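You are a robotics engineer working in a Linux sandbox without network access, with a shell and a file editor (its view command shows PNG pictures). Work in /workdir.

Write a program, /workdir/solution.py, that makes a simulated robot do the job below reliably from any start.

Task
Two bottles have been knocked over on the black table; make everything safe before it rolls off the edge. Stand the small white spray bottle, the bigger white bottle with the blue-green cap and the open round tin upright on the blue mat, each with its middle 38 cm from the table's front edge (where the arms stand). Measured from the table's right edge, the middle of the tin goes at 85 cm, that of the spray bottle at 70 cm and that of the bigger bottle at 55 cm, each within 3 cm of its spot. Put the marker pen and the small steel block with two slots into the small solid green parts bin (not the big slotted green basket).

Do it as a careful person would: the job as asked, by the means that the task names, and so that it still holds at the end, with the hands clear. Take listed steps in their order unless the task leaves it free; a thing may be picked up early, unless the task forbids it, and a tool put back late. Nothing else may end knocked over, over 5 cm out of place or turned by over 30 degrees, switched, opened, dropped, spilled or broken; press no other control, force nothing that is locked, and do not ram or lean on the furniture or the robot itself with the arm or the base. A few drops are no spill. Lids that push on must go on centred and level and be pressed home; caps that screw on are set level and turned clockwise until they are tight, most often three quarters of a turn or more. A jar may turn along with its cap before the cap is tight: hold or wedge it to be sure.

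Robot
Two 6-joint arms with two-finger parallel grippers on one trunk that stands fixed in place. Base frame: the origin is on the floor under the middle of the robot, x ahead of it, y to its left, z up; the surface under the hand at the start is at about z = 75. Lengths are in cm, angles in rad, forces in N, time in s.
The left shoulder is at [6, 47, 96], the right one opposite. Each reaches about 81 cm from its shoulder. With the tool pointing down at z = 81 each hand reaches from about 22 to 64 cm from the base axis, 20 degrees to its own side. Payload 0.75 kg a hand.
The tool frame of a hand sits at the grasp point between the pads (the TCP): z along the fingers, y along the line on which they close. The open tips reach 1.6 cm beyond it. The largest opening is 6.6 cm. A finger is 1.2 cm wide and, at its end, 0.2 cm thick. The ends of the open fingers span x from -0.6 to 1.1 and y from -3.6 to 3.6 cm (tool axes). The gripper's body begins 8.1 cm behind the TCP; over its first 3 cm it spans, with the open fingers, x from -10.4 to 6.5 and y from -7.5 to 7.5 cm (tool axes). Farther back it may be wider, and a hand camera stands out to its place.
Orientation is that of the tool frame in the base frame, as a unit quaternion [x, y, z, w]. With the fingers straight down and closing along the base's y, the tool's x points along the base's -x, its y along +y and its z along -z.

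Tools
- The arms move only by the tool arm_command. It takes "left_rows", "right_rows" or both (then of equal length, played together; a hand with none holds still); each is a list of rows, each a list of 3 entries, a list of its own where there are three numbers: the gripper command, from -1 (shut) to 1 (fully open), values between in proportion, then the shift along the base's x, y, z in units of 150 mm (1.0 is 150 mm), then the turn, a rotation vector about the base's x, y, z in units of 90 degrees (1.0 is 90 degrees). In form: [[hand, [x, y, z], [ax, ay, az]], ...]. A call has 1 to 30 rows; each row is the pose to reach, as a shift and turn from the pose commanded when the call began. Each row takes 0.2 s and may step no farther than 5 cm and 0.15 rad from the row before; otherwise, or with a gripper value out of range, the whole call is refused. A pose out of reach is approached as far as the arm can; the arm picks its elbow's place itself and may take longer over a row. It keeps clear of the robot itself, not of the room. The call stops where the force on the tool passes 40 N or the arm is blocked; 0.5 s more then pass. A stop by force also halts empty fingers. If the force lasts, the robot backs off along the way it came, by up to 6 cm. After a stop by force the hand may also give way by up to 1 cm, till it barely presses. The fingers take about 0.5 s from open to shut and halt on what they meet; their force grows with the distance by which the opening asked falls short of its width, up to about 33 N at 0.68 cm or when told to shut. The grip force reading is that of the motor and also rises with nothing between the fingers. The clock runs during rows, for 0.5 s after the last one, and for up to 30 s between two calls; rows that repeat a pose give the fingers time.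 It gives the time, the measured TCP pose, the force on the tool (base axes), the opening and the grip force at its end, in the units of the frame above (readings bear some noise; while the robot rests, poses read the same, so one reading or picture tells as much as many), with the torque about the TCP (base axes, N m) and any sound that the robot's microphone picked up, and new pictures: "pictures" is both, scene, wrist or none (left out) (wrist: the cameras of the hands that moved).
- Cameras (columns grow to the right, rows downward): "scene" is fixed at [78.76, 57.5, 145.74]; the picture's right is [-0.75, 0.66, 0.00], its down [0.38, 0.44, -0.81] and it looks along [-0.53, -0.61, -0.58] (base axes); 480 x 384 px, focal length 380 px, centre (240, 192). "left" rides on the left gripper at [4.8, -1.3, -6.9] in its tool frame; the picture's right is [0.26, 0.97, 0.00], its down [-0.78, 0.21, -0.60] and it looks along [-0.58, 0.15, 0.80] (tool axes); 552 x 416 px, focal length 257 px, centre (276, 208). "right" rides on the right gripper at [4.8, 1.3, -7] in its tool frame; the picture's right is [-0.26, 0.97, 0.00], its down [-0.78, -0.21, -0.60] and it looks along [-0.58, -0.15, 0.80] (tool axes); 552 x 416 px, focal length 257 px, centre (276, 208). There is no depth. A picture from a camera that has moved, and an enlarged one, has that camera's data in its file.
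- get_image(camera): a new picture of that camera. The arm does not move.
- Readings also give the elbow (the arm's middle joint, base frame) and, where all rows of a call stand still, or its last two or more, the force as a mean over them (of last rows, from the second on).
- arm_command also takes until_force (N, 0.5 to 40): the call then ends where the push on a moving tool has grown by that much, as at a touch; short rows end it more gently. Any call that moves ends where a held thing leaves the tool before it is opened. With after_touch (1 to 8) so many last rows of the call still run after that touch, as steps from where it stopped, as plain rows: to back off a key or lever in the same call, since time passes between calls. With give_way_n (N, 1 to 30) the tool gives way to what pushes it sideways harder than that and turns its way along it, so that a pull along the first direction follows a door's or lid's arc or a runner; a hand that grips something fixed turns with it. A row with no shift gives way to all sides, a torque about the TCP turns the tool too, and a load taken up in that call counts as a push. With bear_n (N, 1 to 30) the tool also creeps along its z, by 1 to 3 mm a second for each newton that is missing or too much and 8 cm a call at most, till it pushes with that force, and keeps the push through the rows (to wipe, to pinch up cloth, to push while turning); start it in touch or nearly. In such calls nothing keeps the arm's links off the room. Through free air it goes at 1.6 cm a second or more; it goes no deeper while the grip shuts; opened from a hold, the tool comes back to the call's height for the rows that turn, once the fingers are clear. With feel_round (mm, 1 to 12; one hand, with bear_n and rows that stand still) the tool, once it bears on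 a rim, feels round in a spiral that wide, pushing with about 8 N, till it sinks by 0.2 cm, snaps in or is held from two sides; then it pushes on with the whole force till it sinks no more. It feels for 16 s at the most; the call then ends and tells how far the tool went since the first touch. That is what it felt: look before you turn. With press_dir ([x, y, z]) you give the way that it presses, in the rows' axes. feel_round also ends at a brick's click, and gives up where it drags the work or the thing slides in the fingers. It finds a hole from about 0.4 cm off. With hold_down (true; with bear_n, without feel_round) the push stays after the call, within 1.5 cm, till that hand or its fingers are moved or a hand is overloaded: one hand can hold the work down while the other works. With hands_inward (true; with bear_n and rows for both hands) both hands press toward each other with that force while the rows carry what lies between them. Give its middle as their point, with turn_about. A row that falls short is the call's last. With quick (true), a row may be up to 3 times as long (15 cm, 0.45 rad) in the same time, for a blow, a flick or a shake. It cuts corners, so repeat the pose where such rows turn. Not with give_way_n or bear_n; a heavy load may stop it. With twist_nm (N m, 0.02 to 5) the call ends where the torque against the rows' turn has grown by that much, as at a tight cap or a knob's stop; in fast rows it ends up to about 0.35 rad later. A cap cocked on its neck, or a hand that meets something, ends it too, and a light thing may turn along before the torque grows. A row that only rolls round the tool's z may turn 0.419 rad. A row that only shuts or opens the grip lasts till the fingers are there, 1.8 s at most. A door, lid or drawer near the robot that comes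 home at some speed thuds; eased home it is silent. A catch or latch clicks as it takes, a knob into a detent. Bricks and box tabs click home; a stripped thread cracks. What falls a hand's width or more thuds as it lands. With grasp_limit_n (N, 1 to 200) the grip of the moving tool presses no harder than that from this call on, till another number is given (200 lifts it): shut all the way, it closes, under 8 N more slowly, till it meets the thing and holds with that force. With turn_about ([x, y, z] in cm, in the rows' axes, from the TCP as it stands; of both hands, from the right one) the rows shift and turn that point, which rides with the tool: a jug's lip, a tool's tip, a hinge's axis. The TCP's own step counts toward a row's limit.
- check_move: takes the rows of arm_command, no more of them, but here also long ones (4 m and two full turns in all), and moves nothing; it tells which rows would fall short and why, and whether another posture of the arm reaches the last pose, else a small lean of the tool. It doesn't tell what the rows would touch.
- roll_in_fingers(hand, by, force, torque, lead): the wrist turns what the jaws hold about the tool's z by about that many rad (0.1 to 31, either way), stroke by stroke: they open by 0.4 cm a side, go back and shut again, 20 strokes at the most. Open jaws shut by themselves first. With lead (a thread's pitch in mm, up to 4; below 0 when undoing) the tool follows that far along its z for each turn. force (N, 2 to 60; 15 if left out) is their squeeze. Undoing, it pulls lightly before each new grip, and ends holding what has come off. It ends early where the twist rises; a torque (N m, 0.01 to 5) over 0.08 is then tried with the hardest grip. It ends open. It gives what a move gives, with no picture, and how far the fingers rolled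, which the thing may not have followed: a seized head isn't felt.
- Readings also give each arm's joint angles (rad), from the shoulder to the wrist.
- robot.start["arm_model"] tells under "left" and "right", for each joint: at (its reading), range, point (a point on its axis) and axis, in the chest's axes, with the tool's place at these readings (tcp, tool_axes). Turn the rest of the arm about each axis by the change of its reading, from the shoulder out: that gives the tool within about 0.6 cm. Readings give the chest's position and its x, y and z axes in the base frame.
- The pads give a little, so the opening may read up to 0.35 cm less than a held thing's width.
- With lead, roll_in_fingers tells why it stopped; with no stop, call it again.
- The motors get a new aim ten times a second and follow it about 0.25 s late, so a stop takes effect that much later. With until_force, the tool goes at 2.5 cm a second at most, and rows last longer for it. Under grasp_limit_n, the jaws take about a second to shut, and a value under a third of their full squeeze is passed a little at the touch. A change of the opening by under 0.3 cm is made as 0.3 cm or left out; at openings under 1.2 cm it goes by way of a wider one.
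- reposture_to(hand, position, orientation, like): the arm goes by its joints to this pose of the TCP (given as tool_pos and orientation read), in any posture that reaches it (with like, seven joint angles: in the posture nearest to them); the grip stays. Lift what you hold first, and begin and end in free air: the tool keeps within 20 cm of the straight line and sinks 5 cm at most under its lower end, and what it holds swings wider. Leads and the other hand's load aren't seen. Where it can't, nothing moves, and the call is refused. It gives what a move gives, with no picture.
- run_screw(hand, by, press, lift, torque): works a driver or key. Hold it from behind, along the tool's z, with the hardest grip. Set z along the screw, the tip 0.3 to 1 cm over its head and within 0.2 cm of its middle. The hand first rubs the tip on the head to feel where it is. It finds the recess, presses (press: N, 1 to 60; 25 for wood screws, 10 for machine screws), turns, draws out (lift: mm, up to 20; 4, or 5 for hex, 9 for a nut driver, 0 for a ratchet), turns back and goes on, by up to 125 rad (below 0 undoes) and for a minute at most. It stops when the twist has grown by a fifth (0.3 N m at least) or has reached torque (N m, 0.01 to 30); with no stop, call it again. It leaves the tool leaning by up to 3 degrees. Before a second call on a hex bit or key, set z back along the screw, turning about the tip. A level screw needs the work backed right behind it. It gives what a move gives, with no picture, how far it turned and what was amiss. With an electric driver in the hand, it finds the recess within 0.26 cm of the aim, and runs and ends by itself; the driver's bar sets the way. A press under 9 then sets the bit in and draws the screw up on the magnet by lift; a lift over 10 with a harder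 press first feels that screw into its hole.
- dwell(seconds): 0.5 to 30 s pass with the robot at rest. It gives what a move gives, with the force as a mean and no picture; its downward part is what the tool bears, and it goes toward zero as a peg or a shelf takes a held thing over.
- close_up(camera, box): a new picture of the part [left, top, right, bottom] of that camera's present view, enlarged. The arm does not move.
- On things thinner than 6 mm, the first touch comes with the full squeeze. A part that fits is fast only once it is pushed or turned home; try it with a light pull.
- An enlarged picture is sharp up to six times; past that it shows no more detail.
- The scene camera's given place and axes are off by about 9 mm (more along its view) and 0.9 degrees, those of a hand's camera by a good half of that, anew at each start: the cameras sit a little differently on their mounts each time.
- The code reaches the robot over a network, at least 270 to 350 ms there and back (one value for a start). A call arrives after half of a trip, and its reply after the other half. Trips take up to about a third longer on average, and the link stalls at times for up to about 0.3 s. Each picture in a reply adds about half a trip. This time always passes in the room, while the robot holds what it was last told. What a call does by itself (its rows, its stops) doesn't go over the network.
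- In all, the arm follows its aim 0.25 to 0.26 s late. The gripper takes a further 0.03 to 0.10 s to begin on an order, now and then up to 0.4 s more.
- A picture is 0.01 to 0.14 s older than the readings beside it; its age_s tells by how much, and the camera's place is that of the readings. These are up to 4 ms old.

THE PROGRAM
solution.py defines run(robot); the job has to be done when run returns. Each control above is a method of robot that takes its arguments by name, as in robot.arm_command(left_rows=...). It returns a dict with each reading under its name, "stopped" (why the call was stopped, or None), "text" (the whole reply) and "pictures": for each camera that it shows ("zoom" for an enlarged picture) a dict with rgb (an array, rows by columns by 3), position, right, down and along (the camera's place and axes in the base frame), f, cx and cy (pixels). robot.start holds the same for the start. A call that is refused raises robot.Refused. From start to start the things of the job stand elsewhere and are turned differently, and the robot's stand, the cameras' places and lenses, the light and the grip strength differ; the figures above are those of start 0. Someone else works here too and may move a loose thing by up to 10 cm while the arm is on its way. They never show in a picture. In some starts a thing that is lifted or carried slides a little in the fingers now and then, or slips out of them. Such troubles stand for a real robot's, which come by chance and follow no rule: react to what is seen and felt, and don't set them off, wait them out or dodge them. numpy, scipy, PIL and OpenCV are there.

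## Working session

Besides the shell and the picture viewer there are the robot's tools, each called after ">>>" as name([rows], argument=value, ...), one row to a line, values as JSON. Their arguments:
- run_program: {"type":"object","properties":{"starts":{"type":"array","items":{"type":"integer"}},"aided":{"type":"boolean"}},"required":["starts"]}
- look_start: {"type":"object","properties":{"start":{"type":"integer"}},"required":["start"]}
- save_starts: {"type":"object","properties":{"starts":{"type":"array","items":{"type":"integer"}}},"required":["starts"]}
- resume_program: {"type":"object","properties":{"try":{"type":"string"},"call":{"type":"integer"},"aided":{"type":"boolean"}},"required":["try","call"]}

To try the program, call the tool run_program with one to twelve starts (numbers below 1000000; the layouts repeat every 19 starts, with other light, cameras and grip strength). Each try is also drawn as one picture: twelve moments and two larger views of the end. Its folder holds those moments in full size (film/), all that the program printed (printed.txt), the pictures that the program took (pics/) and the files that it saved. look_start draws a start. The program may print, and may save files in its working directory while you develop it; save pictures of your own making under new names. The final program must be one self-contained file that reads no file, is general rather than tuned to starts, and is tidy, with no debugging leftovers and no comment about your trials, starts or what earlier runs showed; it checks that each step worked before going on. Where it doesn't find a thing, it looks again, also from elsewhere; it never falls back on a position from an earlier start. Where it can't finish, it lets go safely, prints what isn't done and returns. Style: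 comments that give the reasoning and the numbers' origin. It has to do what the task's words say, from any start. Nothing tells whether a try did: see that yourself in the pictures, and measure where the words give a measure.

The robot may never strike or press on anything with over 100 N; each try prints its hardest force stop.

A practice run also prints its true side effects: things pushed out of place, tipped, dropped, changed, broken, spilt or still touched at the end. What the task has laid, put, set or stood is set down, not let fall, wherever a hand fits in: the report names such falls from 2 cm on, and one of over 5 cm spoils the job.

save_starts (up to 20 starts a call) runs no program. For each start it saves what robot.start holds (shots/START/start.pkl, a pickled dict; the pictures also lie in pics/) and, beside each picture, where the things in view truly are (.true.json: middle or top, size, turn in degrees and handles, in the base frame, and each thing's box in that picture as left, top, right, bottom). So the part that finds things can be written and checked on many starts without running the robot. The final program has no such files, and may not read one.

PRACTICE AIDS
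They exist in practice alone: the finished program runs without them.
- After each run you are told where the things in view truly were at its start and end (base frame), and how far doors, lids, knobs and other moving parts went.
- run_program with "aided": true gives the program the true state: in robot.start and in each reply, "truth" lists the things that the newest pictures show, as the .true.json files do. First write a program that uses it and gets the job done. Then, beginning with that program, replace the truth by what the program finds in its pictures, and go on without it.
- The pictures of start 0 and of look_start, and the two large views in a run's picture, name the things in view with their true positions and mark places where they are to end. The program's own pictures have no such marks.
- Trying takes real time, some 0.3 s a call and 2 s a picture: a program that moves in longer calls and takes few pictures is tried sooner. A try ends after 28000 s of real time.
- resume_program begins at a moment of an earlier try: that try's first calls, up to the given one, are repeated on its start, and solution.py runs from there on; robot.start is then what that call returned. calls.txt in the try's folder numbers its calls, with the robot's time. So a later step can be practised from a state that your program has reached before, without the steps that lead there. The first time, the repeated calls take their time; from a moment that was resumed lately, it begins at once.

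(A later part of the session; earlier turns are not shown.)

View /workdir/view/z.png

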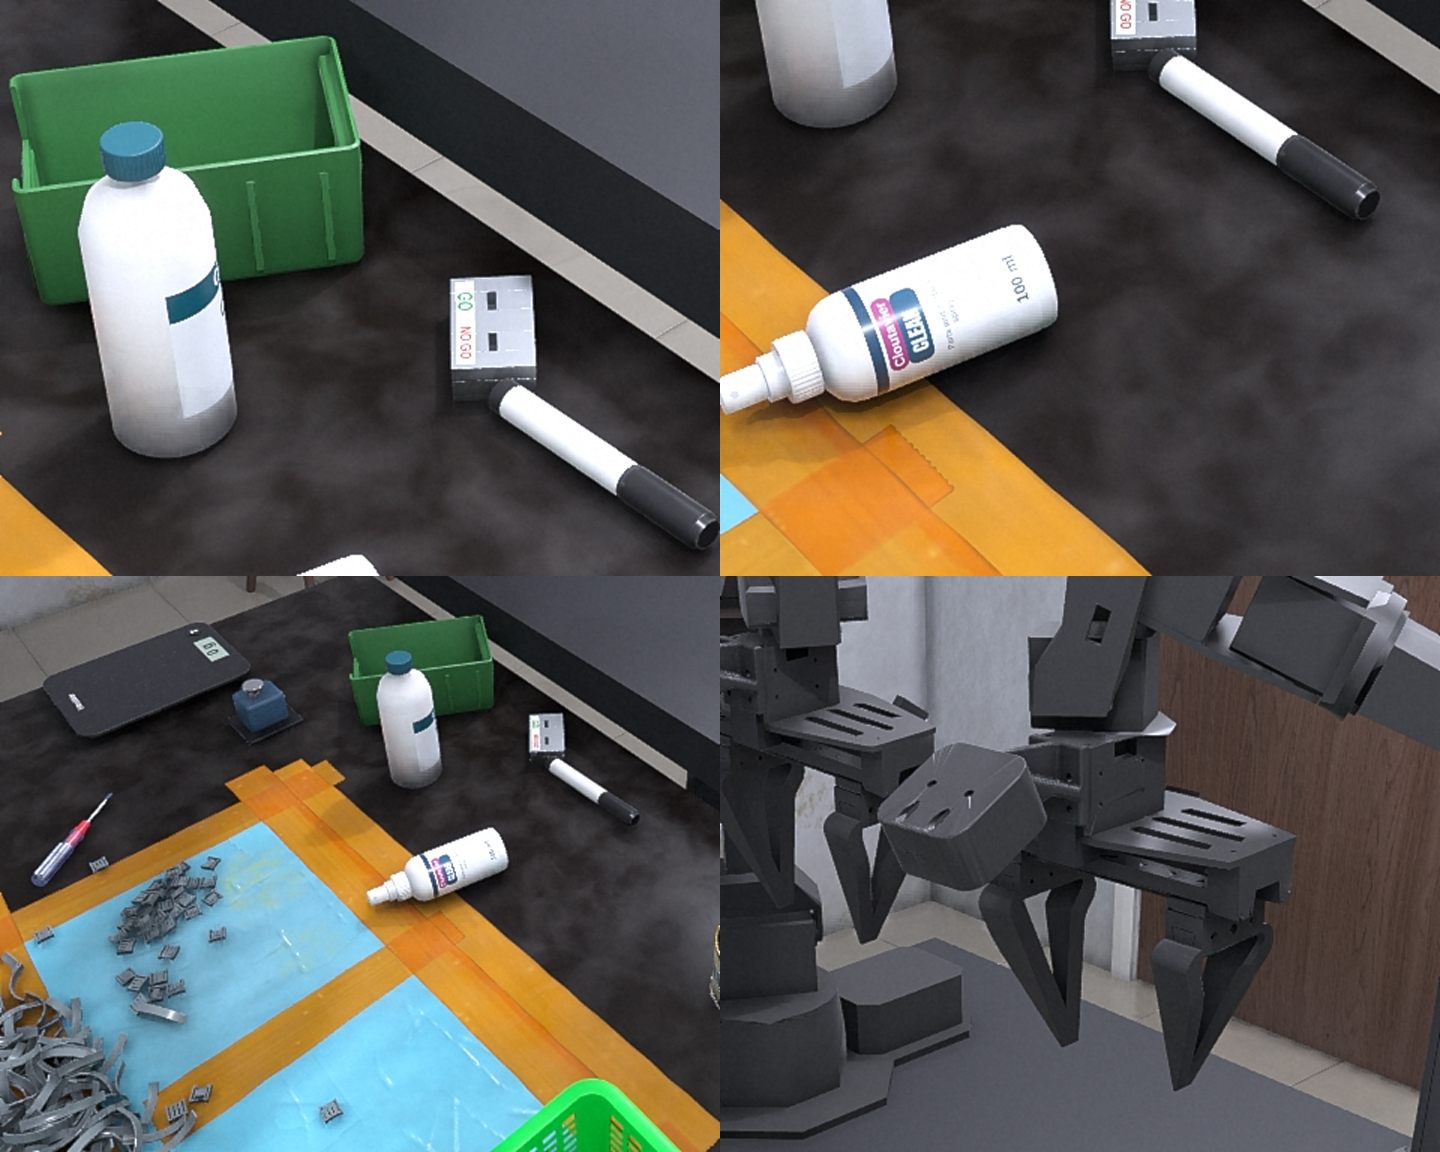

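View /workdir/view/w.png

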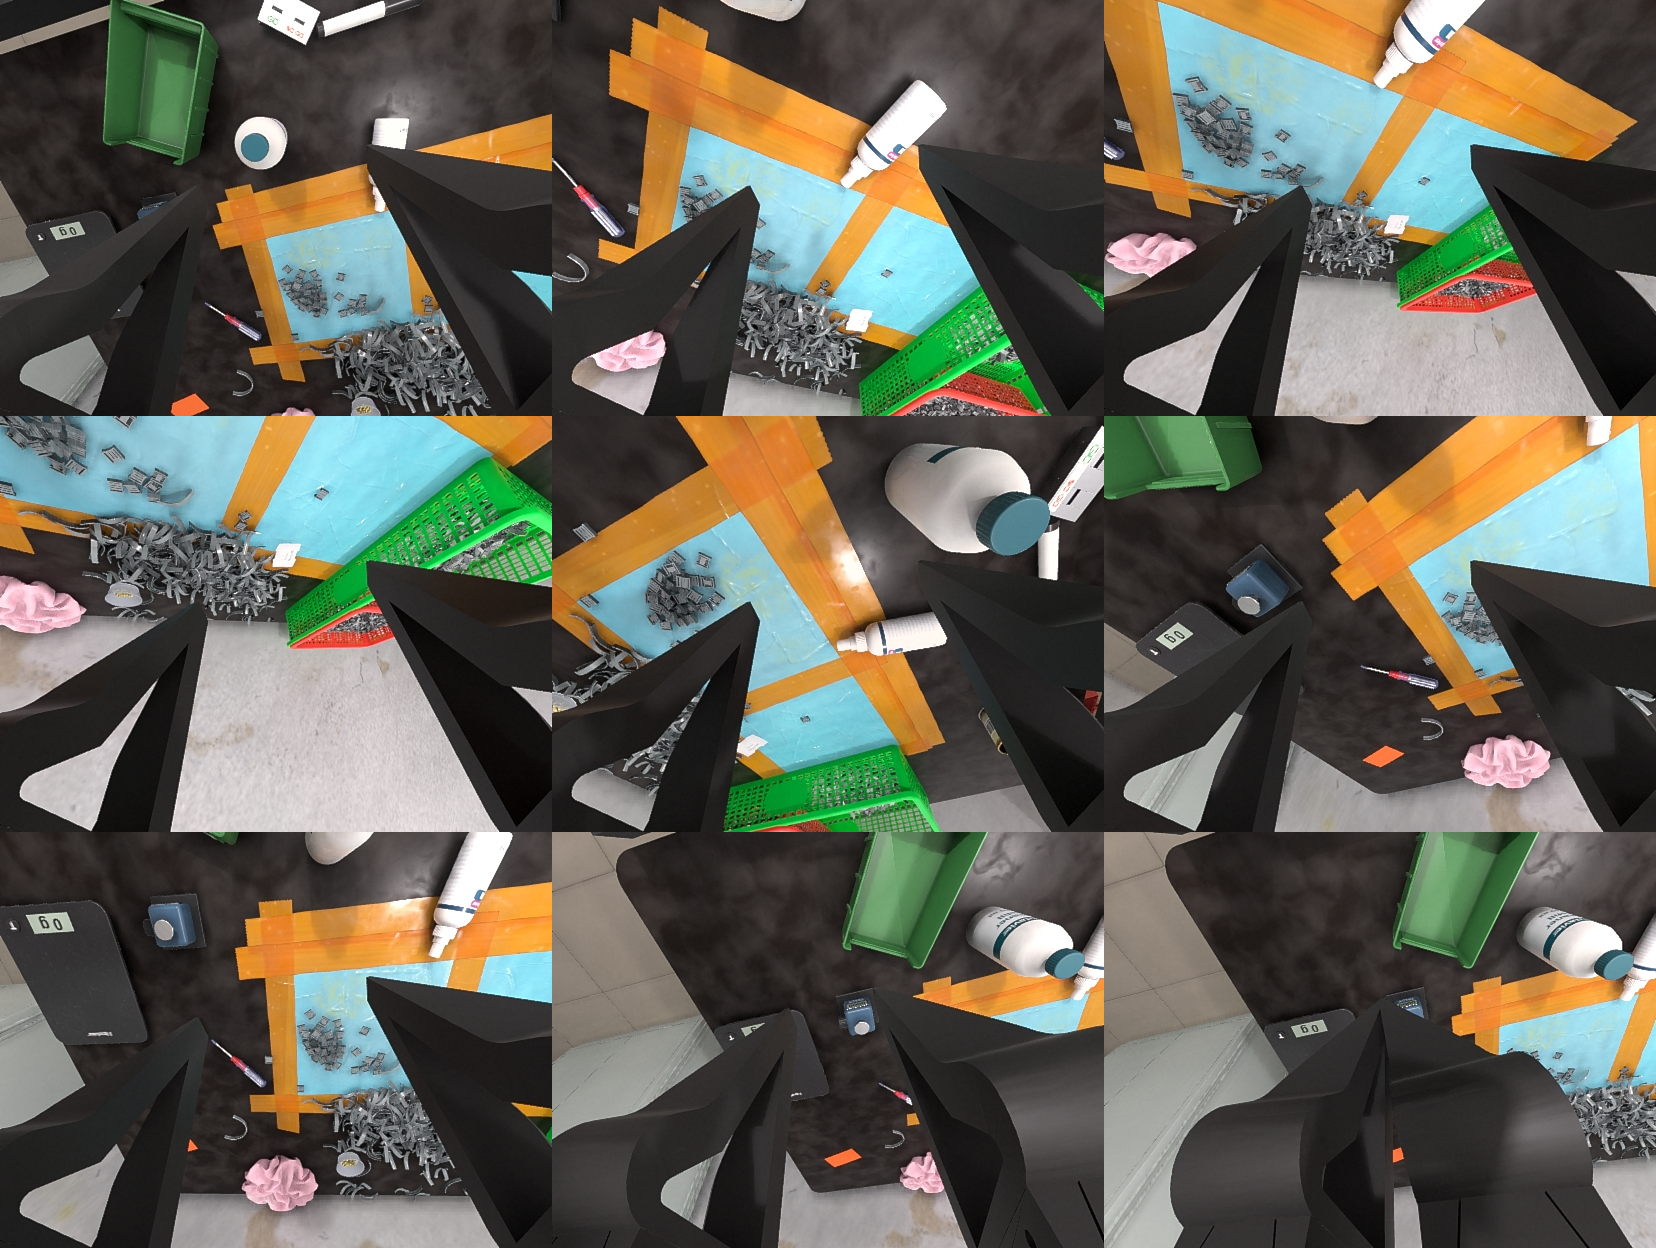

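```bash
cd /workdir; cat > dev_ba.py <<'EOF'
import pickle,numpy as np,cv2,sys
from scipy.spatial.transform import Rotation as Rot
from scipy.optimize import least_squares
from scipy.sparse import lil_matrix
class Cam:
    def __init__(s,p):
        s.p=np.array(p['position'],float); R=np.array([p['right'],p['down'],p['along']],float).T
        u,_,v=np.linalg.svd(R); s.R=u@v; s.f=p['f']; s.c=np.array([p['cx'],p['cy']]); s.rgb=p['rgb']
    def proj(s,X):
        q=(X-s.p)@s.R; return q[...,:2]/q[...,2:]*s.f+s.c-0.5, q[...,2]
    def hit(s,uv,z=75):
        d=np.concatenate([(uv+0.5-s.c)/s.f,np.ones(uv.shape[:-1]+(1,))],-1)@s.R.T
        return s.p+d*((z-s.p[2])/d[...,2:])
X0,X1,Y0,Y1,S=10,100,-75,70,8
def ortho(c,S=S):
    xs=np.arange(X0,X1,1/S); ys=np.arange(Y0,Y1,1/S)
    G=np.stack(np.broadcast_arrays(xs[:,None],ys[None,:],75.),-1)
    uv,z=c.proj(G); uv[z<1]=-10
    uv=uv.astype(np.float32)
    im=cv2.remap(c.rgb,uv[...,0],uv[...,1],cv2.INTER_CUBIC)
    ok=(uv[...,0]>1)&(uv[...,0]<c.rgb.shape[1]-2)&(uv[...,1]>1)&(uv[...,1]<c.rgb.shape[0]-2)
    return im,ok
def load(path):
    L=pickle.load(open(path,'rb')); V=[]
    for i,(t,r) in enumerate(L):
        for k,p in r['pictures'].items():
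            c=Cam(p); c.kind=k; c.i=i; c.r=r; V.append(c)
    return V
if __name__=='__main__':
    V=load(sys.argv[1])
    sift=cv2.SIFT_create(contrastThreshold=0.01)
    for c in V:
        im,ok=ortho(c); g=cv2.cvtColor(im,cv2.COLOR_RGB2GRAY)
        kp,de=sift.detectAndCompute(g,cv2.erode(ok.astype(np.uint8),np.ones((9,9))))
        P=np.array([[X0+k.pt[1]/S,Y0+k.pt[0]/S,75] for k in kp]); c.P=P; c.de=de; c.uv=c.proj(P)[0]
    M=[]
    for a in range(len(V)):
        for b in range(a):
            A,B=V[a],V[b]
            mask=(np.linalg.norm(A.P[:,None,:2]-B.P[None,:,:2],axis=2)<12).astype(np.uint8)
            m=[q[0] for q in cv2.BFMatcher().knnMatch(A.de,B.de,2,mask=mask) if len(q)==2 and q[0].distance<0.75*q[1].distance]
            if len(m)<15: continue
            ia=np.array([q.queryIdx for q in m]); ib=np.array([q.trainIdx for q in m])
            H,inl=cv2.findHomography(A.P[ia,:2],B.P[ib,:2],cv2.RANSAC,0.2)
            if H is None or inl.sum()<15: continue
            k=np.where(inl[:,0])[0]; k=np.random.permutation(k)[:60]
            M.append((a,b,A.uv[ia[k]],B.uv[ib[k]]))
    print(len(V),len(M))
    pickle.dump(M,open(sys.argv[1]+'.M','wb'))
EOF
time python3 dev_ba.py runs/004_start0/log.pkl
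cat > dev_ba2.py <<'EOF'
from dev_ba import *
import copy
np.set_printoptions(precision=2,suppress=True,linewidth=200)
V=load(sys.argv[1]); M=pickle.load(open(sys.argv[1]+'.M','rb'))
ids=[]; n=1
for c in V:
    if c.kind in('scene','zoom'): ids.append(0)
    else: ids.append(n); n+=1
def cams(x):
    out=[]
    for c,i in zip(V,ids):
        d=copy.copy(c); d.p=c.p+x[6*i:6*i+3]; d.R=Rot.from_rotvec(x[6*i+3:6*i+6]).as_matrix()@c.R; out.append(d)
    return out
def res(x):
    C=cams(x); o=[]
    for a,b,ua,ub in M:
        P=(C[a].hit(ua)+C[b].hit(ub))/2
        o.append(np.hstack([C[a].proj(P)[0]-ua,C[b].proj(P)[0]-ub]).ravel())
    w=np.tile([1/1.5]*3+[1/0.1]*3,n)*0.3; w[:6]=np.array([1/0.6]*3+[1/0.01]*3)*0.3
    o.append(x*w)
    return np.concatenate(o)
m=sum(4*len(q[2]) for q in M)+6*n
J=lil_matrix((m,6*n),dtype=int); k=0
for a,b,ua,ub in M:
    for i in (ids[a],ids[b]): J[k:k+4*len(ua),6*i:6*i+6]=1
    k+=4*len(ua)
for i in range(6*n): J[k+i,i]=1
from scipy.optimize._numdiff import approx_derivative,group_columns
J=J.tocsr(); g=group_columns(J)
x=np.zeros(6*n)
for it in range(15):
    r=res(x); Jn=approx_derivative(res,x,method='2-point',abs_step=1e-6,sparsity=(J,g))
    w=1/(1+(r/(0.5 if it>4 else 30))**2); w[-6*n:]=1
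    H=(Jn.T@Jn.multiply(w[:,None])).toarray(); x=x-np.linalg.solve(H,Jn.T@(w*r))
print('med res',np.median(np.abs(res(x))))
C=cams(x)
for c,d,i in zip(V,C,ids):
    if i==0: 
        if c.i==0: print('scene',x[:3],np.degrees(x[3:6]))
        continue
    r=c.r; h=c.kind
    if h+'_tool_pos' not in r: continue
    Rt=Rot.from_quat(r[h+'_orientation']).as_matrix(); t=np.array(r[h+'_tool_pos'])
    dR=d.R@c.R.T; t2=d.p+dR@(t-c.p)
    print(h[0],c.i,'nm',sum(len(q[2]) for q in M if V[q[0]] is c or V[q[1]] is c),'q',np.array(r[h+'_joint angles'])[[0,1,3,4,5,6]],'dcam',x[6*i:6*i+3],'dtcp',t2-t,'rot',np.degrees(x[6*i+3:6*i+6]),'tool',np.degrees(Rt.T@x[6*i+3:6*i+6]))
pickle.dump((x,ids),open(sys.argv[1]+'.x','wb'))
O=[ortho(c) for c in C]
st=np.stack([np.where(ok[...,None],im,np.nan).astype(np.float32)[::2,::2] for im,ok in O])
cv2.imwrite('view/map.png',np.nan_to_num(np.nanpercentile(st[:,::1,::1],70,axis=0) if 0 else np.nanmedian(st,0)).astype(np.uint8)[:,:,::-1])
EOF
time python3 dev_ba2.py runs/004_start0/log.pkl 2>&1 | grep -v Warn
```

```text
Traceback (most recent call last):
  File "/workdir/dev_ba2.py", line 4, in <module>
    V=load(sys.argv[1]); M=pickle.load(open(sys.argv[1]+'.M','rb'))
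                                       ~~~~^^^^^^^^^^^^^^^^^^^^^^^
FileNotFoundError: [Errno 2] No such file or directory: 'runs/004_start0/log.pkl.M'Traceback (most recent call last):
  File "/workdir/dev_ba.py", line 35, in <module>
    P=np.array([[X0+k.pt[1]/S,Y0+k.pt[0]/S,75] for k in kp]); c.P=P; c.de=de; c.uv=c.proj(P)[0]
                                                                                   ~~~~~~^^^
  File "/workdir/dev_ba.py", line 10, in proj
    q=(X-s.p)@s.R; return q[...,:2]/q[...,2:]*s.f+s.c-0.5, q[...,2]
       ~^~~~
ValueError: operands could not be broadcast together with shapes (0,) (3,) 

real	0m1.541s
user	0m1.568s
sys	0m0.388s

real	0m0.337s
user	0m0.480s
sys	0m0.065s
```

```bash
cd /workdir; sed -i 's/for k in kp\]); c.P=P/for k in kp]).reshape(-1,3); c.P=P/; s/            A,B=V\[a\],V\[b\]/            A,B=V[a],V[b]\n            if len(A.P)<5 or len(B.P)<5: continue/' dev_ba.py; time python3 dev_ba.py runs/004_start0/log.pkl;  time python3 dev_ba2.py runs/004_start0/log.pkl 2>&1 | grep -v Warn
```

```text
41 294
  cv2.imwrite('view/map.png',np.nan_to_num(np.nanpercentile(st[:,::1,::1],70,axis=0) if 0 else np.nanmedian(st,0)).astype(np.uint8)[:,:,::-1])
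med res 0.13248265235227308
scene [-1.34 -1.37 -0.73] [-0.72 -0.21 -0.16]
r 0 nm 917 q [1.04 0.28 0.92 0.   1.96 1.04] dcam [ 0.16 -0.53 -0.13] dtcp [ 0.08 -0.43 -0.2 ] rot [-0.19  0.94  1.58] tool [ 0.2   0.93 -1.59]
l 0 nm 446 q [1.05 0.3  0.89 0.   1.96 1.04] dcam [ 1.16 -0.07  0.12] dtcp [1.   0.2  0.08] rot [1.47 1.04 1.15] tool [-1.46  1.05 -1.15]
l 5 nm 291 q [ 0.27 -0.35  1.85  0.01  1.65  0.28] dcam [-1.02  4.87  1.26] dtcp [-1.18  3.92  1.05] rot [-4.7   1.86 -4.62] tool [4.63 1.9  4.68]
r 6 nm 1062 q [0.75 0.4  0.94 0.   1.81 0.75] dcam [-0.   -0.35 -0.04] dtcp [-0.09 -0.22 -0.11] rot [0.12 0.96 1.46] tool [-0.1   0.95 -1.47]
r 7 nm 990 q [0.67 0.68 0.5  0.24 2.18 0.79] dcam [ 0.22 -0.54  0.12] dtcp [ 0.14 -0.4   0.07] rot [0.56 0.79 1.59] tool [-0.05  0.81 -1.67]
r 8 nm 918 q [0.68 0.84 0.33 0.23 2.18 0.8 ] dcam [ 0.12 -0.54  0.1 ] dtcp [ 0.04 -0.39  0.05] rot [0.56 0.82 1.63] tool [-0.07  0.84 -1.71]
r 9 nm 914 q [0.76 0.76 0.65 0.01 1.77 0.06] dcam [ 0.41 -0.75  0.07] dtcp [ 0.22 -0.62 -0.  ] rot [0.24 1.13 1.39] tool [-0.86  0.71 -1.42]
r 10 nm 754 q [ 0.76  0.54  1.1  -0.02  1.16  0.06] dcam [ 0.24 -0.68 -0.17] dtcp [ 0.1  -0.59 -0.27] rot [-0.23  0.9   1.04] tool [-0.74  0.83 -0.84]
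r 11 nm 538 q [ 0.71  0.62  0.99 -0.01  0.9   0.01] dcam [ 0.29 -0.77 -0.34] dtcp [ 0.17 -0.67 -0.47] rot [-0.25  0.9   0.93] tool [-0.86  0.85 -0.52]
r 12 nm 860 q [ 0.58  0.55  1.13 -0.    1.46  0.05] dcam [ 0.26 -0.46  0.09] dtcp [ 0.12 -0.33  0.02] rot [0.37 1.03 1.03] tool [-0.83  0.71 -1.03]
r 13 nm 649 q [ 0.56  0.53  1.14  0.02  1.5  -0.83] dcam [ 0.67 -0.56 -0.02] dtcp [ 0.49 -0.47 -0.  ] rot [0.51 0.9  0.95] tool [-0.98 -0.31 -0.96]
r 14 nm 876 q [ 0.58  0.53  1.1  -0.04  1.54  0.93] dcam [-0.14 -0.29 -0.06] dtcp [-0.18 -0.14 -0.15] rot [0.53 0.9  1.28] tool [-0.23  0.97 -1.32]
r 15 nm 854 q [0.48 0.8  0.28 0.03 2.19 0.33] dcam [ 0.16 -0.4  -0.06] dtcp [ 0.07 -0.23 -0.12] rot [0.46 0.81 1.71] tool [-0.37  0.69 -1.78]
r 16 nm 789 q [0.96 0.58 0.78 0.   1.79 0.61] dcam [ 0.36 -0.82  0.04] dtcp [ 0.2  -0.7  -0.05] rot [0.02 1.18 1.47] tool [-0.41  1.09 -1.48]
r 17 nm 1086 q [ 0.77  0.45  0.91 -0.01  1.79  0.76] dcam [ 0.04 -0.43 -0.12] dtcp [-0.04 -0.29 -0.2 ] rot [0.18 0.97 1.49] tool [-0.18  0.95 -1.5 ]
r 18 nm 478 q [ 0.26 -0.36  1.82  0.01  1.67  0.27] dcam [ 0.38 -0.16 -0.03] dtcp [ 0.32  0.06 -0.1 ] rot [0.8  0.72 1.42] tool [-0.81  0.75 -1.41]
r 19 nm 329 q [ 0.27 -0.37  1.87  0.01  1.63  0.28] dcam [ 0.35 -0.2  -0.04] dtcp [ 0.29  0.01 -0.12] rot [0.79 0.71 1.33] tool [-0.78  0.72 -1.33]
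l 22 nm 470 q [0.76 0.39 0.97 0.   1.78 0.75] dcam [ 0.8  -0.19 -0.07] dtcp [ 0.61  0.09 -0.14] rot [1.62 1.33 1.04] tool [-1.62  1.33 -1.04]
l 23 nm 548 q [0.68 0.69 0.48 0.21 2.17 0.78] dcam [ 0.75 -0.18 -0.1 ] dtcp [ 0.55  0.11 -0.11] rot [1.85 1.33 0.9 ] tool [-1.53  1.33 -1.37]
l 24 nm 517 q [0.68 0.84 0.33 0.21 2.15 0.79] dcam [ 0.58 -0.14 -0.25] dtcp [ 0.35  0.18 -0.27] rot [1.96 1.51 0.86] tool [-1.68  1.48 -1.36]
l 25 nm 756 q [ 0.77  0.75  0.67 -0.02  1.79  0.07] dcam [ 0.71 -0.35  0.15] dtcp [ 0.56 -0.01 -0.  ] rot [2.03 1.42 1.16] tool [-0.56  2.42 -1.16]
l 26 nm 431 q [ 0.76  0.54  1.1  -0.02  1.16  0.06] dcam [ 0.7  -0.29  0.05] dtcp [ 0.6  -0.05 -0.23] rot [1.96 1.64 0.69] tool [-0.65  2.52 -0.49]
l 27 nm 528 q [ 0.71  0.61  1.   -0.01  0.89  0.01] dcam [ 0.4  -0.3  -0.01] dtcp [ 0.36 -0.12 -0.37] rot [2.   1.87 0.71] tool [-0.69  2.72 -0.38]
l 28 nm 441 q [0.57 0.56 1.13 0.   1.46 0.05] dcam [ 0.59 -0.67  0.14] dtcp [ 0.42 -0.35 -0.02] rot [2.05 1.55 0.87] tool [-0.98  2.37 -0.88]
l 29 nm 199 q [ 0.56  0.54  1.14  0.03  1.5  -0.83] dcam [ 0.36 -0.56  0.09] dtcp [ 0.26 -0.26 -0.12] rot [2.24 1.31 0.78] tool [ 0.87  2.41 -0.87]
l 30 nm 235 q [ 0.59  0.53  1.07 -0.05  1.57  0.93] dcam [ 0.53 -0.29 -0.04] dtcp [ 0.32 -0.07 -0.06] rot [1.51 1.46 0.67] tool [-1.92  0.91 -0.57]
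l 31 nm 170 q [0.48 0.78 0.33 0.02 2.14 0.32] dcam [ 0.31 -0.5  -0.98] dtcp [-0.17 -0.03 -1.18] rot [2.77 3.48 1.47] tool [-1.96  3.93 -1.63]
l 32 nm 393 q [0.96 0.6  0.75 0.01 1.83 0.61] dcam [ 1.04 -0.12  0.1 ] dtcp [0.9  0.19 0.  ] rot [1.87 1.18 0.94] tool [-1.31  1.76 -0.96]
l 33 nm 532 q [ 0.76  0.45  0.92 -0.    1.8   0.76] dcam [ 0.83 -0.19 -0.06] dtcp [ 0.63  0.08 -0.13] rot [1.58 1.4  0.96] tool [-1.55  1.43 -0.96]
l 34 nm 180 q [ 0.26 -0.36  1.82  0.02  1.67  0.27] dcam [-1.06  5.18  1.1 ] dtcp [-1.21  4.2   0.88] rot [-4.92  1.78 -4.55] tool [4.97 1.93 4.44]
l 35 nm 180 q [ 0.27 -0.36  1.87  0.01  1.64  0.27] dcam [-1.06  5.06  1.11] dtcp [-1.22  4.1   0.9 ] rot [-4.79  1.76 -4.58] tool [4.76 1.8  4.59]
real	1m34.443s
user	1m29.117s
sys	0m9.788s

real	0m19.578s
user	0m19.048s
sys	0m0.853s
```

View /workdir/view/map.png

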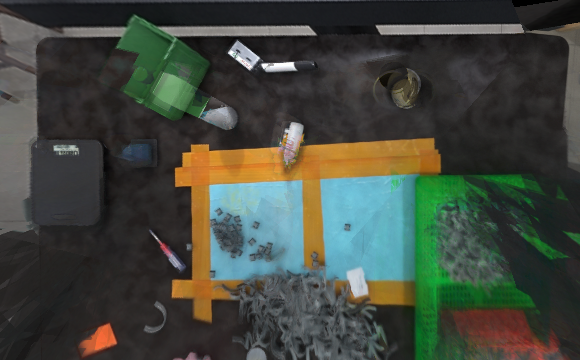

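```bash
cd /workdir; mkdir -p src; cat > dev_kin.py <<'EOF'
import numpy as np
from scipy.spatial.transform import Rotation as Rot
L1,L2,L3,BEND=30.585,30.0,20.0,0.19596
def rz(a): c,s=np.cos(a),np.sin(a); return np.array([[c,-s,0],[s,c,0],[0,0,1.]])
def ry(a): c,s=np.cos(a),np.sin(a); return np.array([[c,0,s],[0,1.,0],[-s,0,c]])
def tool_R(heading, tilt, roll=0.0): return rz(heading)@ry(np.pi-tilt)@rz(roll)
def fk(hand,q):
    m=1 if hand=='right' else -1
    S=np.array([6,-47*m,96.]); A=rz(m*q[0]); E=S+A@ry(q[1]+BEND)[:,2]*L1; F=A@ry(q[1]+q[2]); W=E+F[:,2]*L2
    R=F@rz(m*q[3])@ry(q[4])@rz(m*q[5]); return W+R[:,2]*L3,R
def ik(hand,p,R,like):
    m=1 if hand=='right' else -1
    w=p-R[:,2]*L3-np.array([6,-47*m,96.]); d=np.linalg.norm(w); a=np.arctan2(w[1],w[0])
    c=np.clip((d*d-L1*L1-L2*L2)/(2*L1*L2),-1,1); e=np.arccos(c)
    q1=np.arctan2(np.hypot(w[0],w[1]),w[2])-np.arctan2(L2*np.sin(e),L1+L2*c)-BEND; q2=e+BEND
    M=(rz(a)@ry(q1+q2)).T@R; out=[]
    for s in (1,-1):
        out.append(np.array([m*a,q1,q2,m*np.arctan2(s*M[1,2],s*M[0,2]),s*np.arccos(np.clip(M[2,2],-1,1)),m*np.arctan2(s*M[2,1],-s*M[2,0])]))
    return min(out,key=lambda q:np.abs(q-like).sum())
EOF
{ cat dev_kin.py; cat <<'EOF'
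import pickle
def run(robot):
    log=[]; st={'r':robot.start}; cmd={}
    np.set_printoptions(precision=2,suppress=True,linewidth=200)
    def Q(h): return np.array(st['r'][h+'_joint angles'])[[0,1,3,4,5,6]]
    def rep(tag,h,r):
        st['r']=r; p,R=cmd[h]; qc=ik(h,p,R,Q(h)); pm=np.array(r[h+'_tool_pos'])
        log.append((tag,h,p.copy(),R.copy(),{k:v for k,v in r.items() if k!='truth'}))
        print(tag,h[0],'t',r['clock'],'cmd',p,'off',pm-p,'dq mrad',np.round((Q(h)-qc)*1000),'fk',fk(h,Q(h))[0]-pm,'F',r[h+'_force'],r['stopped'])
    def goto(h,p,R,like=None):
        q=ik(h,np.array(p,float),R,Q(h) if like is None else like)
        try: r=robot.reposture_to(hand=h,position=list(map(float,p)),orientation=Rot.from_matrix(R).as_quat().tolist(),like=np.insert(q,2,0).tolist())
        except robot.Refused as e: print('refused',e); return
        cmd[h]=(np.array(p,float),R); rep('repo',h,r); return r
    def by(h,d,w=(0,0,0),grip=1.0,step=2.0,tag='by',**kw):
        d=np.array(d,float); w=np.array(w,float)
        n=int(max(np.ceil(np.linalg.norm(d)/step),np.ceil(np.linalg.norm(w)/0.12),1))
        rows=[[grip,list(d*k/n/15),list(w*k/n/(np.pi/2))] for k in range(1,n+1)]
        r=robot.arm_command(**{h+'_rows':rows},**kw); p,R=cmd[h]; cmd[h]=(p+d,Rot.from_rotvec(w).as_matrix()@R); rep(tag,h,r); return r
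    h='right'; d=np.radians
    r=goto(h,[36,-45,100],tool_R(0,0)); print(r['text'][-330:])
    for v in ([0,0,-5],[0,0,-.3],[0,0,.3],[0,0,.3],[0,0,.3],[0,0,.3],[0,0,.3],[0,0,3],[0,3,0],[0,-.3,0],[0,-.3,0],[0,-.3,0],[0,-3,0],[4,0,0],[-4,0,0]): by(h,v)
    rep('dwell',h,robot.dwell(seconds=2))
    by(h,[0,0,0],[0,0,.3]); by(h,[0,0,0],[0,0,-.3]); by(h,[0,0,0],[.2,0,0]); by(h,[0,0,0],[-.2,0,0])
    goto(h,[48,-20,102],tool_R(d(30),d(10)))
    for v in ([0,0,-4],[0,0,4],[3,0,0],[-3,0,0],[0,0,-4]): by(h,v,step=1)
    goto(h,[60,-10,104],tool_R(d(35),d(90)),like=np.array([.6,.5,1.5,0,-.8,0]))
    for v in ([0,0,-4],[0,0,4],[3,0,0],[-3,0,0],[0,0,-4]): by(h,v,step=1)
    goto(h,[36,-45,100],tool_R(0,0))
    goto(h,[33,-52,86],tool_R(0,0))
    by(h,[0,0,-5],grip=-1)
    r=by(h,[0,0,-7],grip=-1,step=.5,until_force=4); print(r['text'][-400:])
    by(h,[0,0,0],grip=-1)
    for i in range(4): by(h,[0,0,-.3],grip=-1)
    by(h,[0,0,8],grip=-1)
    goto(h,[33,-52,86],tool_R(0,0))
    by(h,[0,0,-8],grip=-1)
    for i in range(8): by(h,[0,0,-.4],grip=-1)
    by(h,[0,0,12],grip=-1)
    pickle.dump(log,open('log.pkl','wb'))
EOF
} > solution.py
```

```text
(no output)
```

>>> run_program(starts=[0])

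```text
start 0: the program ran to its end; ended at 79 s after 54 calls; force stops 2, the hardest at 50 N; side effects: none; picture: runs/005_start0/film.png
truly, at the start (base frame, cm): white spray bottle middle [45.6, -1.7, 77.1], turned -103.0 degrees; blue mat top [59.0, 0.0, 75.0], turned -90.0 degrees; refill bottle middle [39.0, -18.2, 82.9], turned -90.0 degrees; cream tin middle [33.2, 27.0, 78.3], turned 172.0 degrees; gauge block middle [24.7, -11.9, 76.0], turned 51.0 degrees; green spare bin middle [29.6, -30.5, 78.7], turned 61.0 degrees; marker pen middle [26.7, -1.7, 75.8], turned 93.0 degrees; refill cap middle [39.0, -18.2, 90.4], turned -90.0 degrees; spray head middle [46.5, -1.9, 77.1], turned -103.0 degrees
truly, at the end (base frame, cm): white spray bottle middle [45.6, -1.7, 77.1], turned -103.0 degrees; blue mat top [59.0, 0.0, 75.0], turned -90.0 degrees; refill bottle middle [39.0, -18.2, 82.9], turned -90.0 degrees; cream tin middle [33.2, 27.0, 78.3], turned 172.0 degrees; gauge block middle [24.7, -11.9, 76.0], turned 51.0 degrees; green spare bin middle [29.6, -30.5, 78.7], turned 61.0 degrees; marker pen middle [26.7, -1.7, 75.8], turned 93.0 degrees; counter key middle [47.9, -39.0, 80.8], slid to -0.0 (shut 0.0, open 0.6); tally counter middle [47.5, -39.0, 77.3], turned -90.0 degrees; parts scale middle [55.0, -56.8, 75.9], turned -90.0 degrees; refill cap middle [39.0, -18.2, 90.4], turned -90.0 degrees
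truly, parts that move: counter key slides from 0 (shut) to 6 (open) mm: -0 at the start, -0 to -0 on the way, -0 at the end; parts scale tare button slides from 0 (shut) to 2 (open) mm: -0 at the start, -0 to -0 on the way, -0 at the end; spray button slides from 0 (shut) to 5 (open) mm: -0 at the start, -0 to -0 on the way, -0 at the end
10.9] None
by r t 61.1 cmd [ 33.  -52.   73.4] off [ 0.2  -0.04  3.15] dq mrad [   1. -114.    1.   -5.  110.    5.] fk [-0.03 -0.01 -0.02] F [-3.0, 0.3, 20.0] None
by r t 62.1 cmd [ 33.  -52.   73.1] off [ 0.21 -0.06  3.43] dq mrad [   1. -125.    2.   -5.  117.    5.] fk [0.02 0.   0.  ] F [-6.3, 2.1, 32.9] None
by r t 63.5 cmd [ 33.  -52.   72.8] off [0.2  0.   3.79] dq mrad [   1. -139.    5.   -0.  129.    0.] fk [-0.06  0.   -0.03] F [-3.3, -0.2, 2.9] stopped in row 1 (right hand): the force on the tool passed its limit at 50 N (the readings are from after the stop); the commanded pose is now the measured one
by r t 65.1 cmd [ 33.  -52.   80.8] off [-0.23  0.1   3.01] dq mrad [  0. -90. -28.   3. 134.  -4.] fk [-0.01 -0.01 -0.01] F [-3.7, 1.4, -9.5] None
repo r t 66.2 cmd [ 33. -52.  86.] off [-0.65  0.17 -0.95] dq mrad [ 0. 24. 15.  2. -9. -4.] fk [-0.02 -0.01 -0.04] F [0.5, 0.0, -9.0] None
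by r t 67.9 cmd [ 33. -52.  78.] off [ 0.06 -0.01  0.06] dq mrad [ 0.  0.  1. -0. -1. -2.] fk [-0.07  0.01 -0.07] F [6.1, 0.4, 6.3] None
by r t 69.0 cmd [ 33.  -52.   77.6] off [ 0.07 -0.02 -0.01] dq mrad [ 0.  1. -0. -0. -4. -2.] fk [ 0.01  0.01 -0.02] F [5.0, -0.2, 6.5] None
by r t 70.1 cmd [ 33.  -52.   77.2] off [ 0.06 -0.04  0.02] dq mrad [ 0. -0.  0. -0. -3. -2.] fk [ 0.01  0.03 -0.02] F [5.7, -0.9, 7.0] None
by r t 71.1 cmd [ 33.  -52.   76.8] off [-0.03 -0.01 -0.02] dq mrad [ 0.  1.  1. -0. -1. -2.] fk [-0.04  0.03 -0.02] F [0.8, 0.0, 5.3] None
by r t 72.2 cmd [ 33.  -52.   76.4] off [-0.09 -0.02  0.17] dq mrad [-2. -5.  1. -0.  7. -2.] fk [-0.02 -0.01 -0.05] F [-1.1, -0.8, 17.6] None
by r t 73.3 cmd [ 33. -52.  76.] off [-0.07 -0.03  0.54] dq mrad [ -2. -19.   1.  -2.  20.  -2.] fk [-0.   -0.03 -0.02] F [-5.3, -1.9, 30.8] None
by r t 74.6 cmd [ 33.  -52.   75.6] off [-0.09 -0.02  0.97] dq mrad [ -2. -36.   3.   2.  34.  -5.] fk [-0.03  0.01 -0.03] F [-4.8, 0.8, 6.9] stopped in row 1 (right hand): the force on the tool passed its limit at 46 N (the readings are from after the stop); the commanded pose is now the measured one
by r t 75.6 cmd [ 33.  -52.   75.2] off [-0.09 -0.02  1.36] dq mrad [ -2. -51.   3.   2.  49.  -5.] fk [-0.03  0.01 -0.02] F [-7.7, 1.1, 16.9] None
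by r t 76.7 cmd [ 33.  -52.   74.8] off [-0.07 -0.04  1.73] dq mrad [ -2. -63.   4.   2.  60.  -5.] fk [-0.03  0.02 -0.04] F [-8.2, 1.2, 34.7] None
by r t 78.7 cmd [ 33.  -52.   86.8] off [-0.44  0.12  0.17] dq mrad [-2. -2. -2.  5. 28. -7.] fk [ 0.01 -0.01 -0.05] F [-2.3, 0.8, -9.6] None
```

```bash
cd /workdir; head -48 runs/005_start0/printed.txt | sed 's/fk \[[^]]*\] //' | cut -c1-260
```

```text
repo r t 2.1 cmd [ 36. -45. 100.] off [ 0.11  0.09 -0.63] dq mrad [ 3. 27. -4.  0.  4. -1.] F [14.1, 0.7, 4.1] None
, -0.013]
right_force: [14.1, 0.7, 4.1]
right_ft_torque: [-0.03, 0.28, -0.01]
right_finger_gap: 6.59
right_grasp_force: 0.0
right_joint angles: [0.07, -0.143, 0.0, 1.958, 0.0, 1.354, 0.066]
right_elbow: [7.6, -46.91, 126.49]
chest position: [-0.0, -0.0, 96.0]
chest axes: [[1.0, -0.0001, 0.0], [0.0001, 1.0, 0.0], [0.0, 0.0, 1.0]]
by r t 3.5 cmd [ 36. -45.  95.] off [-0.02  0.09  0.12] dq mrad [ 3. -0. -3.  0.  5. -1.] F [2.9, -0.9, 7.3] None
by r t 4.6 cmd [ 36.  -45.   94.7] off [-0.01  0.06  0.13] dq mrad [ 1. -0. -3.  0.  6. -1.] F [1.9, 1.4, 7.4] None
by r t 5.7 cmd [ 36. -45.  95.] off [-0.05  0.05 -0.21] dq mrad [ 1.  6.  4.  0. -3. -1.] F [-1.9, -0.1, 0.4] None
by r t 6.7 cmd [ 36.  -45.   95.3] off [-0.24  0.04 -0.53] dq mrad [ 1. 10. 11.  0. -5. -1.] F [-6.1, 0.5, -3.3] None
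by r t 7.7 cmd [ 36.  -45.   95.6] off [-0.44  0.01 -0.8 ] dq mrad [ 1. 14. 16.  0. -3. -1.] F [-7.0, 0.4, -6.5] None
by r t 8.8 cmd [ 36.  -45.   95.9] off [-0.39  0.02 -0.86] dq mrad [ 1. 17. 16.  0. -5. -1.] F [-5.7, -1.4, -6.6] None
by r t 9.8 cmd [ 36.  -45.   96.2] off [-0.39  0.03 -1.01] dq mrad [ 1. 19. 16.  0. -6. -1.] F [-6.2, -0.5, -8.2] None
by r t 11.2 cmd [ 36.  -45.   99.2] off [-0.32 -0.03 -1.29] dq mrad [ 1. 26. 17.  0. -5. -1.] F [-1.0, 0.7, -8.8] None
by r t 12.4 cmd [ 36.  -42.   99.2] off [-0.29 -0.17 -0.89] dq mrad [-4. 14. 15.  0. -4. -4.] F [-6.4, -2.7, -7.9] None
by r t 13.5 cmd [ 36.  -42.3  99.2] off [-0.28  0.03 -0.83] dq mrad [ 4. 16. 11.  0. -2.  2.] F [-6.9, -0.1, -7.7] None
by r t 14.5 cmd [ 36.  -42.6  99.2] off [-0.2   0.1  -0.81] dq mrad [ 4. 17. 10.  0. -2.  2.] F [-1.2, 0.4, -5.0] None
by r t 15.5 cmd [ 36.  -42.9  99.2] off [-0.14  0.11 -0.78] dq mrad [ 4. 19.  7.  0. -2.  2.] F [1.0, 1.5, -4.1] None
by r t 16.8 cmd [ 36.  -45.9  99.2] off [ 0.08  0.17 -0.72] dq mrad [ 5. 25. -0. -2. -2.  3.] F [13.5, 0.7, 0.8] None
by r t 18.0 cmd [ 40.  -45.9  99.2] off [-0.43  0.07 -0.59] dq mrad [ 5. -0. 21. -2. -7.  3.] F [-13.7, 0.8, -7.1] None
by r t 19.4 cmd [ 36.  -45.9  99.2] off [ 0.2   0.02 -0.7 ] dq mrad [ 0. 31. -7. -2.  5. -2.] F [14.4, 0.0, 3.5] None
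dwell r t 22.2 cmd [ 36.  -45.9  99.2] off [ 0.07  0.02 -0.71] dq mrad [ 1. 27. -1. -2.  3. -2.] F [12.2, -0.3, 2.0] None
by r t 23.8 cmd [ 36.  -45.9  99.2] off [ 0.05  0.02 -0.72] dq mrad [ 1. 25. -1. -2.  3.  6.] F [11.1, -0.1, 1.7] None
by r t 25.2 cmd [ 36.  -45.9  99.2] off [ 0.04  0.04 -0.74] dq mrad [ 1. 25. -0.  0.  3. -9.] F [10.5, 0.7, 1.7] None
by r t 26.7 cmd [ 36.  -45.9  99.2] off [ 0.16 -0.02 -0.46] dq mrad [ 4. 17. -3. -8. -5.  6.] F [8.9, 0.1, 2.1] None
by r t 27.9 cmd [ 36.  -45.9  99.2] off [-0.07  0.01 -0.82] dq mrad [-7. 24.  4.  9.  0. -9.] F [6.4, -0.2, -1.2] None
repo r t 29.9 cmd [ 48. -20. 102.] off [-0.22 -0.26 -0.83] dq mrad [-3.  3. 21.  2. -3. -1.] F [-17.1, -11.8, -7.7] None
by r t 31.5 cmd [ 48. -20.  98.] off [ 0.01 -0.06 -0.16] dq mrad [-1.  5. -3.  2.  6. -2.] F [4.8, 2.9, 6.7] None
by r t 33.1 cmd [ 48. -20. 102.] off [-0.11 -0.15 -1.24] dq mrad [-1. 15. 15.  2. -3. -1.] F [-13.9, -9.6, -7.8] None
by r t 34.6 cmd [ 51. -20. 102.] off [-0.34 -0.05 -0.81] dq mrad [ 3.  3. 23. -2. -4.  3.] F [-21.5, -12.1, -8.8] None
by r t 36.0 cmd [ 48. -20. 102.] off [ 0.18  0.03 -2.  ] dq mrad [-3. 43. -4.  4.  6. -5.] F [20.8, 12.6, 5.5] None
by r t 37.7 cmd [ 48. -20.  98.] off [-0.01 -0.03 -1.43] dq mrad [-3. 32. -3.  2.  6. -4.] F [14.7, 8.9, 4.3] None
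repo r t 40.7 cmd [ 60. -10. 104.] off [ 0.1   0.   -0.49] dq mrad [ -3.   7.  -3. -10.  12.  11.] F [3.2, 3.7, 6.0] None
by r t 42.4 cmd [ 60. -10. 100.] off [ 0.11 -0.06 -0.5 ] dq mrad [-1.  7. -4.  1. 11. -1.] F [4.8, 2.4, 5.6] None
by r t 44.0 cmd [ 60. -10. 104.] off [ 0.09 -0.14 -3.7 ] dq mrad [-1. 46. 16.  4. -0. -5.] F [-3.1, -1.7, -8.9] None
by r t 45.5 cmd [ 63. -10. 104.] off [-0.27 -0.04 -1.16] dq mrad [ 3.  5. 18.  6.  1. -6.] F [-18.2, -10.4, -0.1] None
by r t 46.9 cmd [ 60. -10. 104.] off [ 0.42  0.07 -3.11] dq mrad [-3. 49. -6. -2. 10. -0.] F [17.7, 10.6, -4.8] None
by r t 48.5 cmd [ 60. -10. 100.] off [ 0.11 -0.05 -0.44] dq mrad [-1.  5. -4.  2. 12. -3.] F [4.5, 1.6, 5.9] None
repo r t 51.7 cmd [ 36. -45. 100.] off [ 0.28  0.07 -0.72] dq mrad [ 5. 27. -4. -3. -4. -1.] F [14.4, 2.1, 2.6] None
repo r t 53.3 cmd [ 33. -52.  86.] off [0.1  0.05 0.12] dq mrad [ 5.  1. -4. -7.  5.  7.] F [3.3, 0.8, 7.1] None
by r t 54.9 cmd [ 33. -52.  81.] off [ 0.09 -0.01  0.18] dq mrad [ 3. -2. -5. -7.  8.  7.] F [4.6, -0.7, 7.0] None
by r t 58.0 cmd [ 33. -52.  74.] off [ 0.11 -0.01  2.59] dq mrad [  1. -91.  -1.  -7.  93.   5.] F [-3.4, 1.1, 0.7] stopped in row 11 (right hand): the force on the tool changed by as much as was asked; the commanded pose now lies on the row's line, as far alo
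, -0.007, 0.473, -0.178]
right_elbow: [19.7, -49.49, 123.3]
```

```bash
cd /workdir; cat > dev_survey.py <<'EOF'
from dev_kin import *
import cv2
d=np.radians
LIM=np.array([[-3.05,3.05],[-1.81,1.22],[0.3,3.1],[-3.05,3.05],[-1.83,2.19],[-3.05,3.05]])
mask=np.ones((416,552),np.uint8)
for P in ([(200,170),(222,205),(175,416),(0,416),(0,280)],[(360,130),(552,155),(552,416),(485,416),(352,165)]): cv2.fillPoly(mask,[np.array(P)],0)
Rc=np.array([[-0.26,0.97,0],[-0.78,-0.21,-0.6],[-0.58,-0.15,0.8]]).T; pc=np.array([4.8,1.3,-7])
G=np.stack(np.meshgrid(np.arange(12,72,3.),np.arange(-72,73,3.),[77.],indexing='ij'),-1)[:,:,0]
def vis(p,R):
    q=(G-(p+R@pc))@(R@Rc); uv=q[...,:2]/q[...,2:]*257+[276,208]; u,v=uv[...,0].astype(int),uv[...,1].astype(int)
    ok=(q[...,2]>1)&(u>=8)&(u<544)&(v>=8)&(v<408); 
    dist=np.linalg.norm(G-(p+R@pc),axis=-1)
    return ok&(mask[v.clip(0,415),u.clip(0,551)]>0)&(dist<75)
poses=[(24,-50,110,0,-8,0),(22,-24,110,10,-6,0),(24,-6,110,20,0,0),(42,-8,108,45,20,135),(52,-12,103,35,45,0),(40,-30,112,25,10,-70),(44,-46,108,0,10,160)]
tot=0
for x,y,z,h,t,r in poses:
    p=np.array([x,y,z],float); R=tool_R(d(h),d(t),d(r)); q=ik('right',p,R,np.array([.5,0,1,0,1.5,d(r)]))
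    print((x,y,z,h,t,r),q.round(2),'ok' if ((q>LIM[:,0])&(q<LIM[:,1])).all() else 'BAD', np.linalg.norm(fk('right',q)[0]-p).round(2))
    v=vis(p,R); tot=tot+v+v[:,::-1]
for i in range(len(G)): print('%3d'%G[i,0,0],''.join('%x'%k for k in tot[i]))
EOF
python3 dev_survey.py
```

```text
(24, -50, 110, 0, -8, 0) [-0.14 -0.48  1.9  -0.02  1.86 -0.15] ok 0.0
(22, -24, 110, 10, -6, 0) [ 0.91 -0.21  1.67  0.07  1.76  0.75] ok 0.0
(24, -6, 110, 20, 0, 0) [ 1.16  0.35  0.96 -0.    1.83  0.81] ok 0.0
(42, -8, 108, 45, 20, 135) [ 0.83  0.38  1.02 -0.02  1.4   2.4 ] ok 0.0
(52, -12, 103, 35, 45, 0) [ 0.66  0.29  1.48 -0.07  0.59  0.09] ok 0.0
(40, -30, 112, 25, 10, -70) [ 0.47 -0.03  1.42 -0.01  1.58 -1.19] ok 0.0
(44, -46, 108, 0, 10, 160) [ 0.03 -0.05  1.57 -0.01  1.44  2.82] ok 0.0
 12 2222232222222000011121102011211100002222222322222
 15 2222334433221112222232334332322222111223344332222
 18 2223344443332213333345566655433333122333444433222
 21 1223344444433345644567776777654465433344444433221
 24 1133444444453345667577766677757665433544444443311
 27 1234444444454555777677766677767775554544444444321
 30 1224444444555567777657876787567777655554444444221
 33 1133444444555677766746566656476677765554444443311
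 36 1123344445434457777756666666577777544345444433211
 39 1223344334434456667764666664677666544344334433221
 42 2344433344434456665665666665665666544344433344432
 45 2343333344434555655676666666765565554344433333432
 48 2233333444454554555666666666665554554544443333322
 51 2233333444454544556666666666666554454544443333322
 54 2233334444454433445566676766655443344544444333322
 57 2232233333544333455666676766665543334453333322322
 60 1122223444444444444566678766654444444444443222211
 63 1112222433445334455676676766765544335443342222111
 66 1112222234334444445676666666765444444334322222111
 69 1111222123334444446777678767776444444333212221111
```

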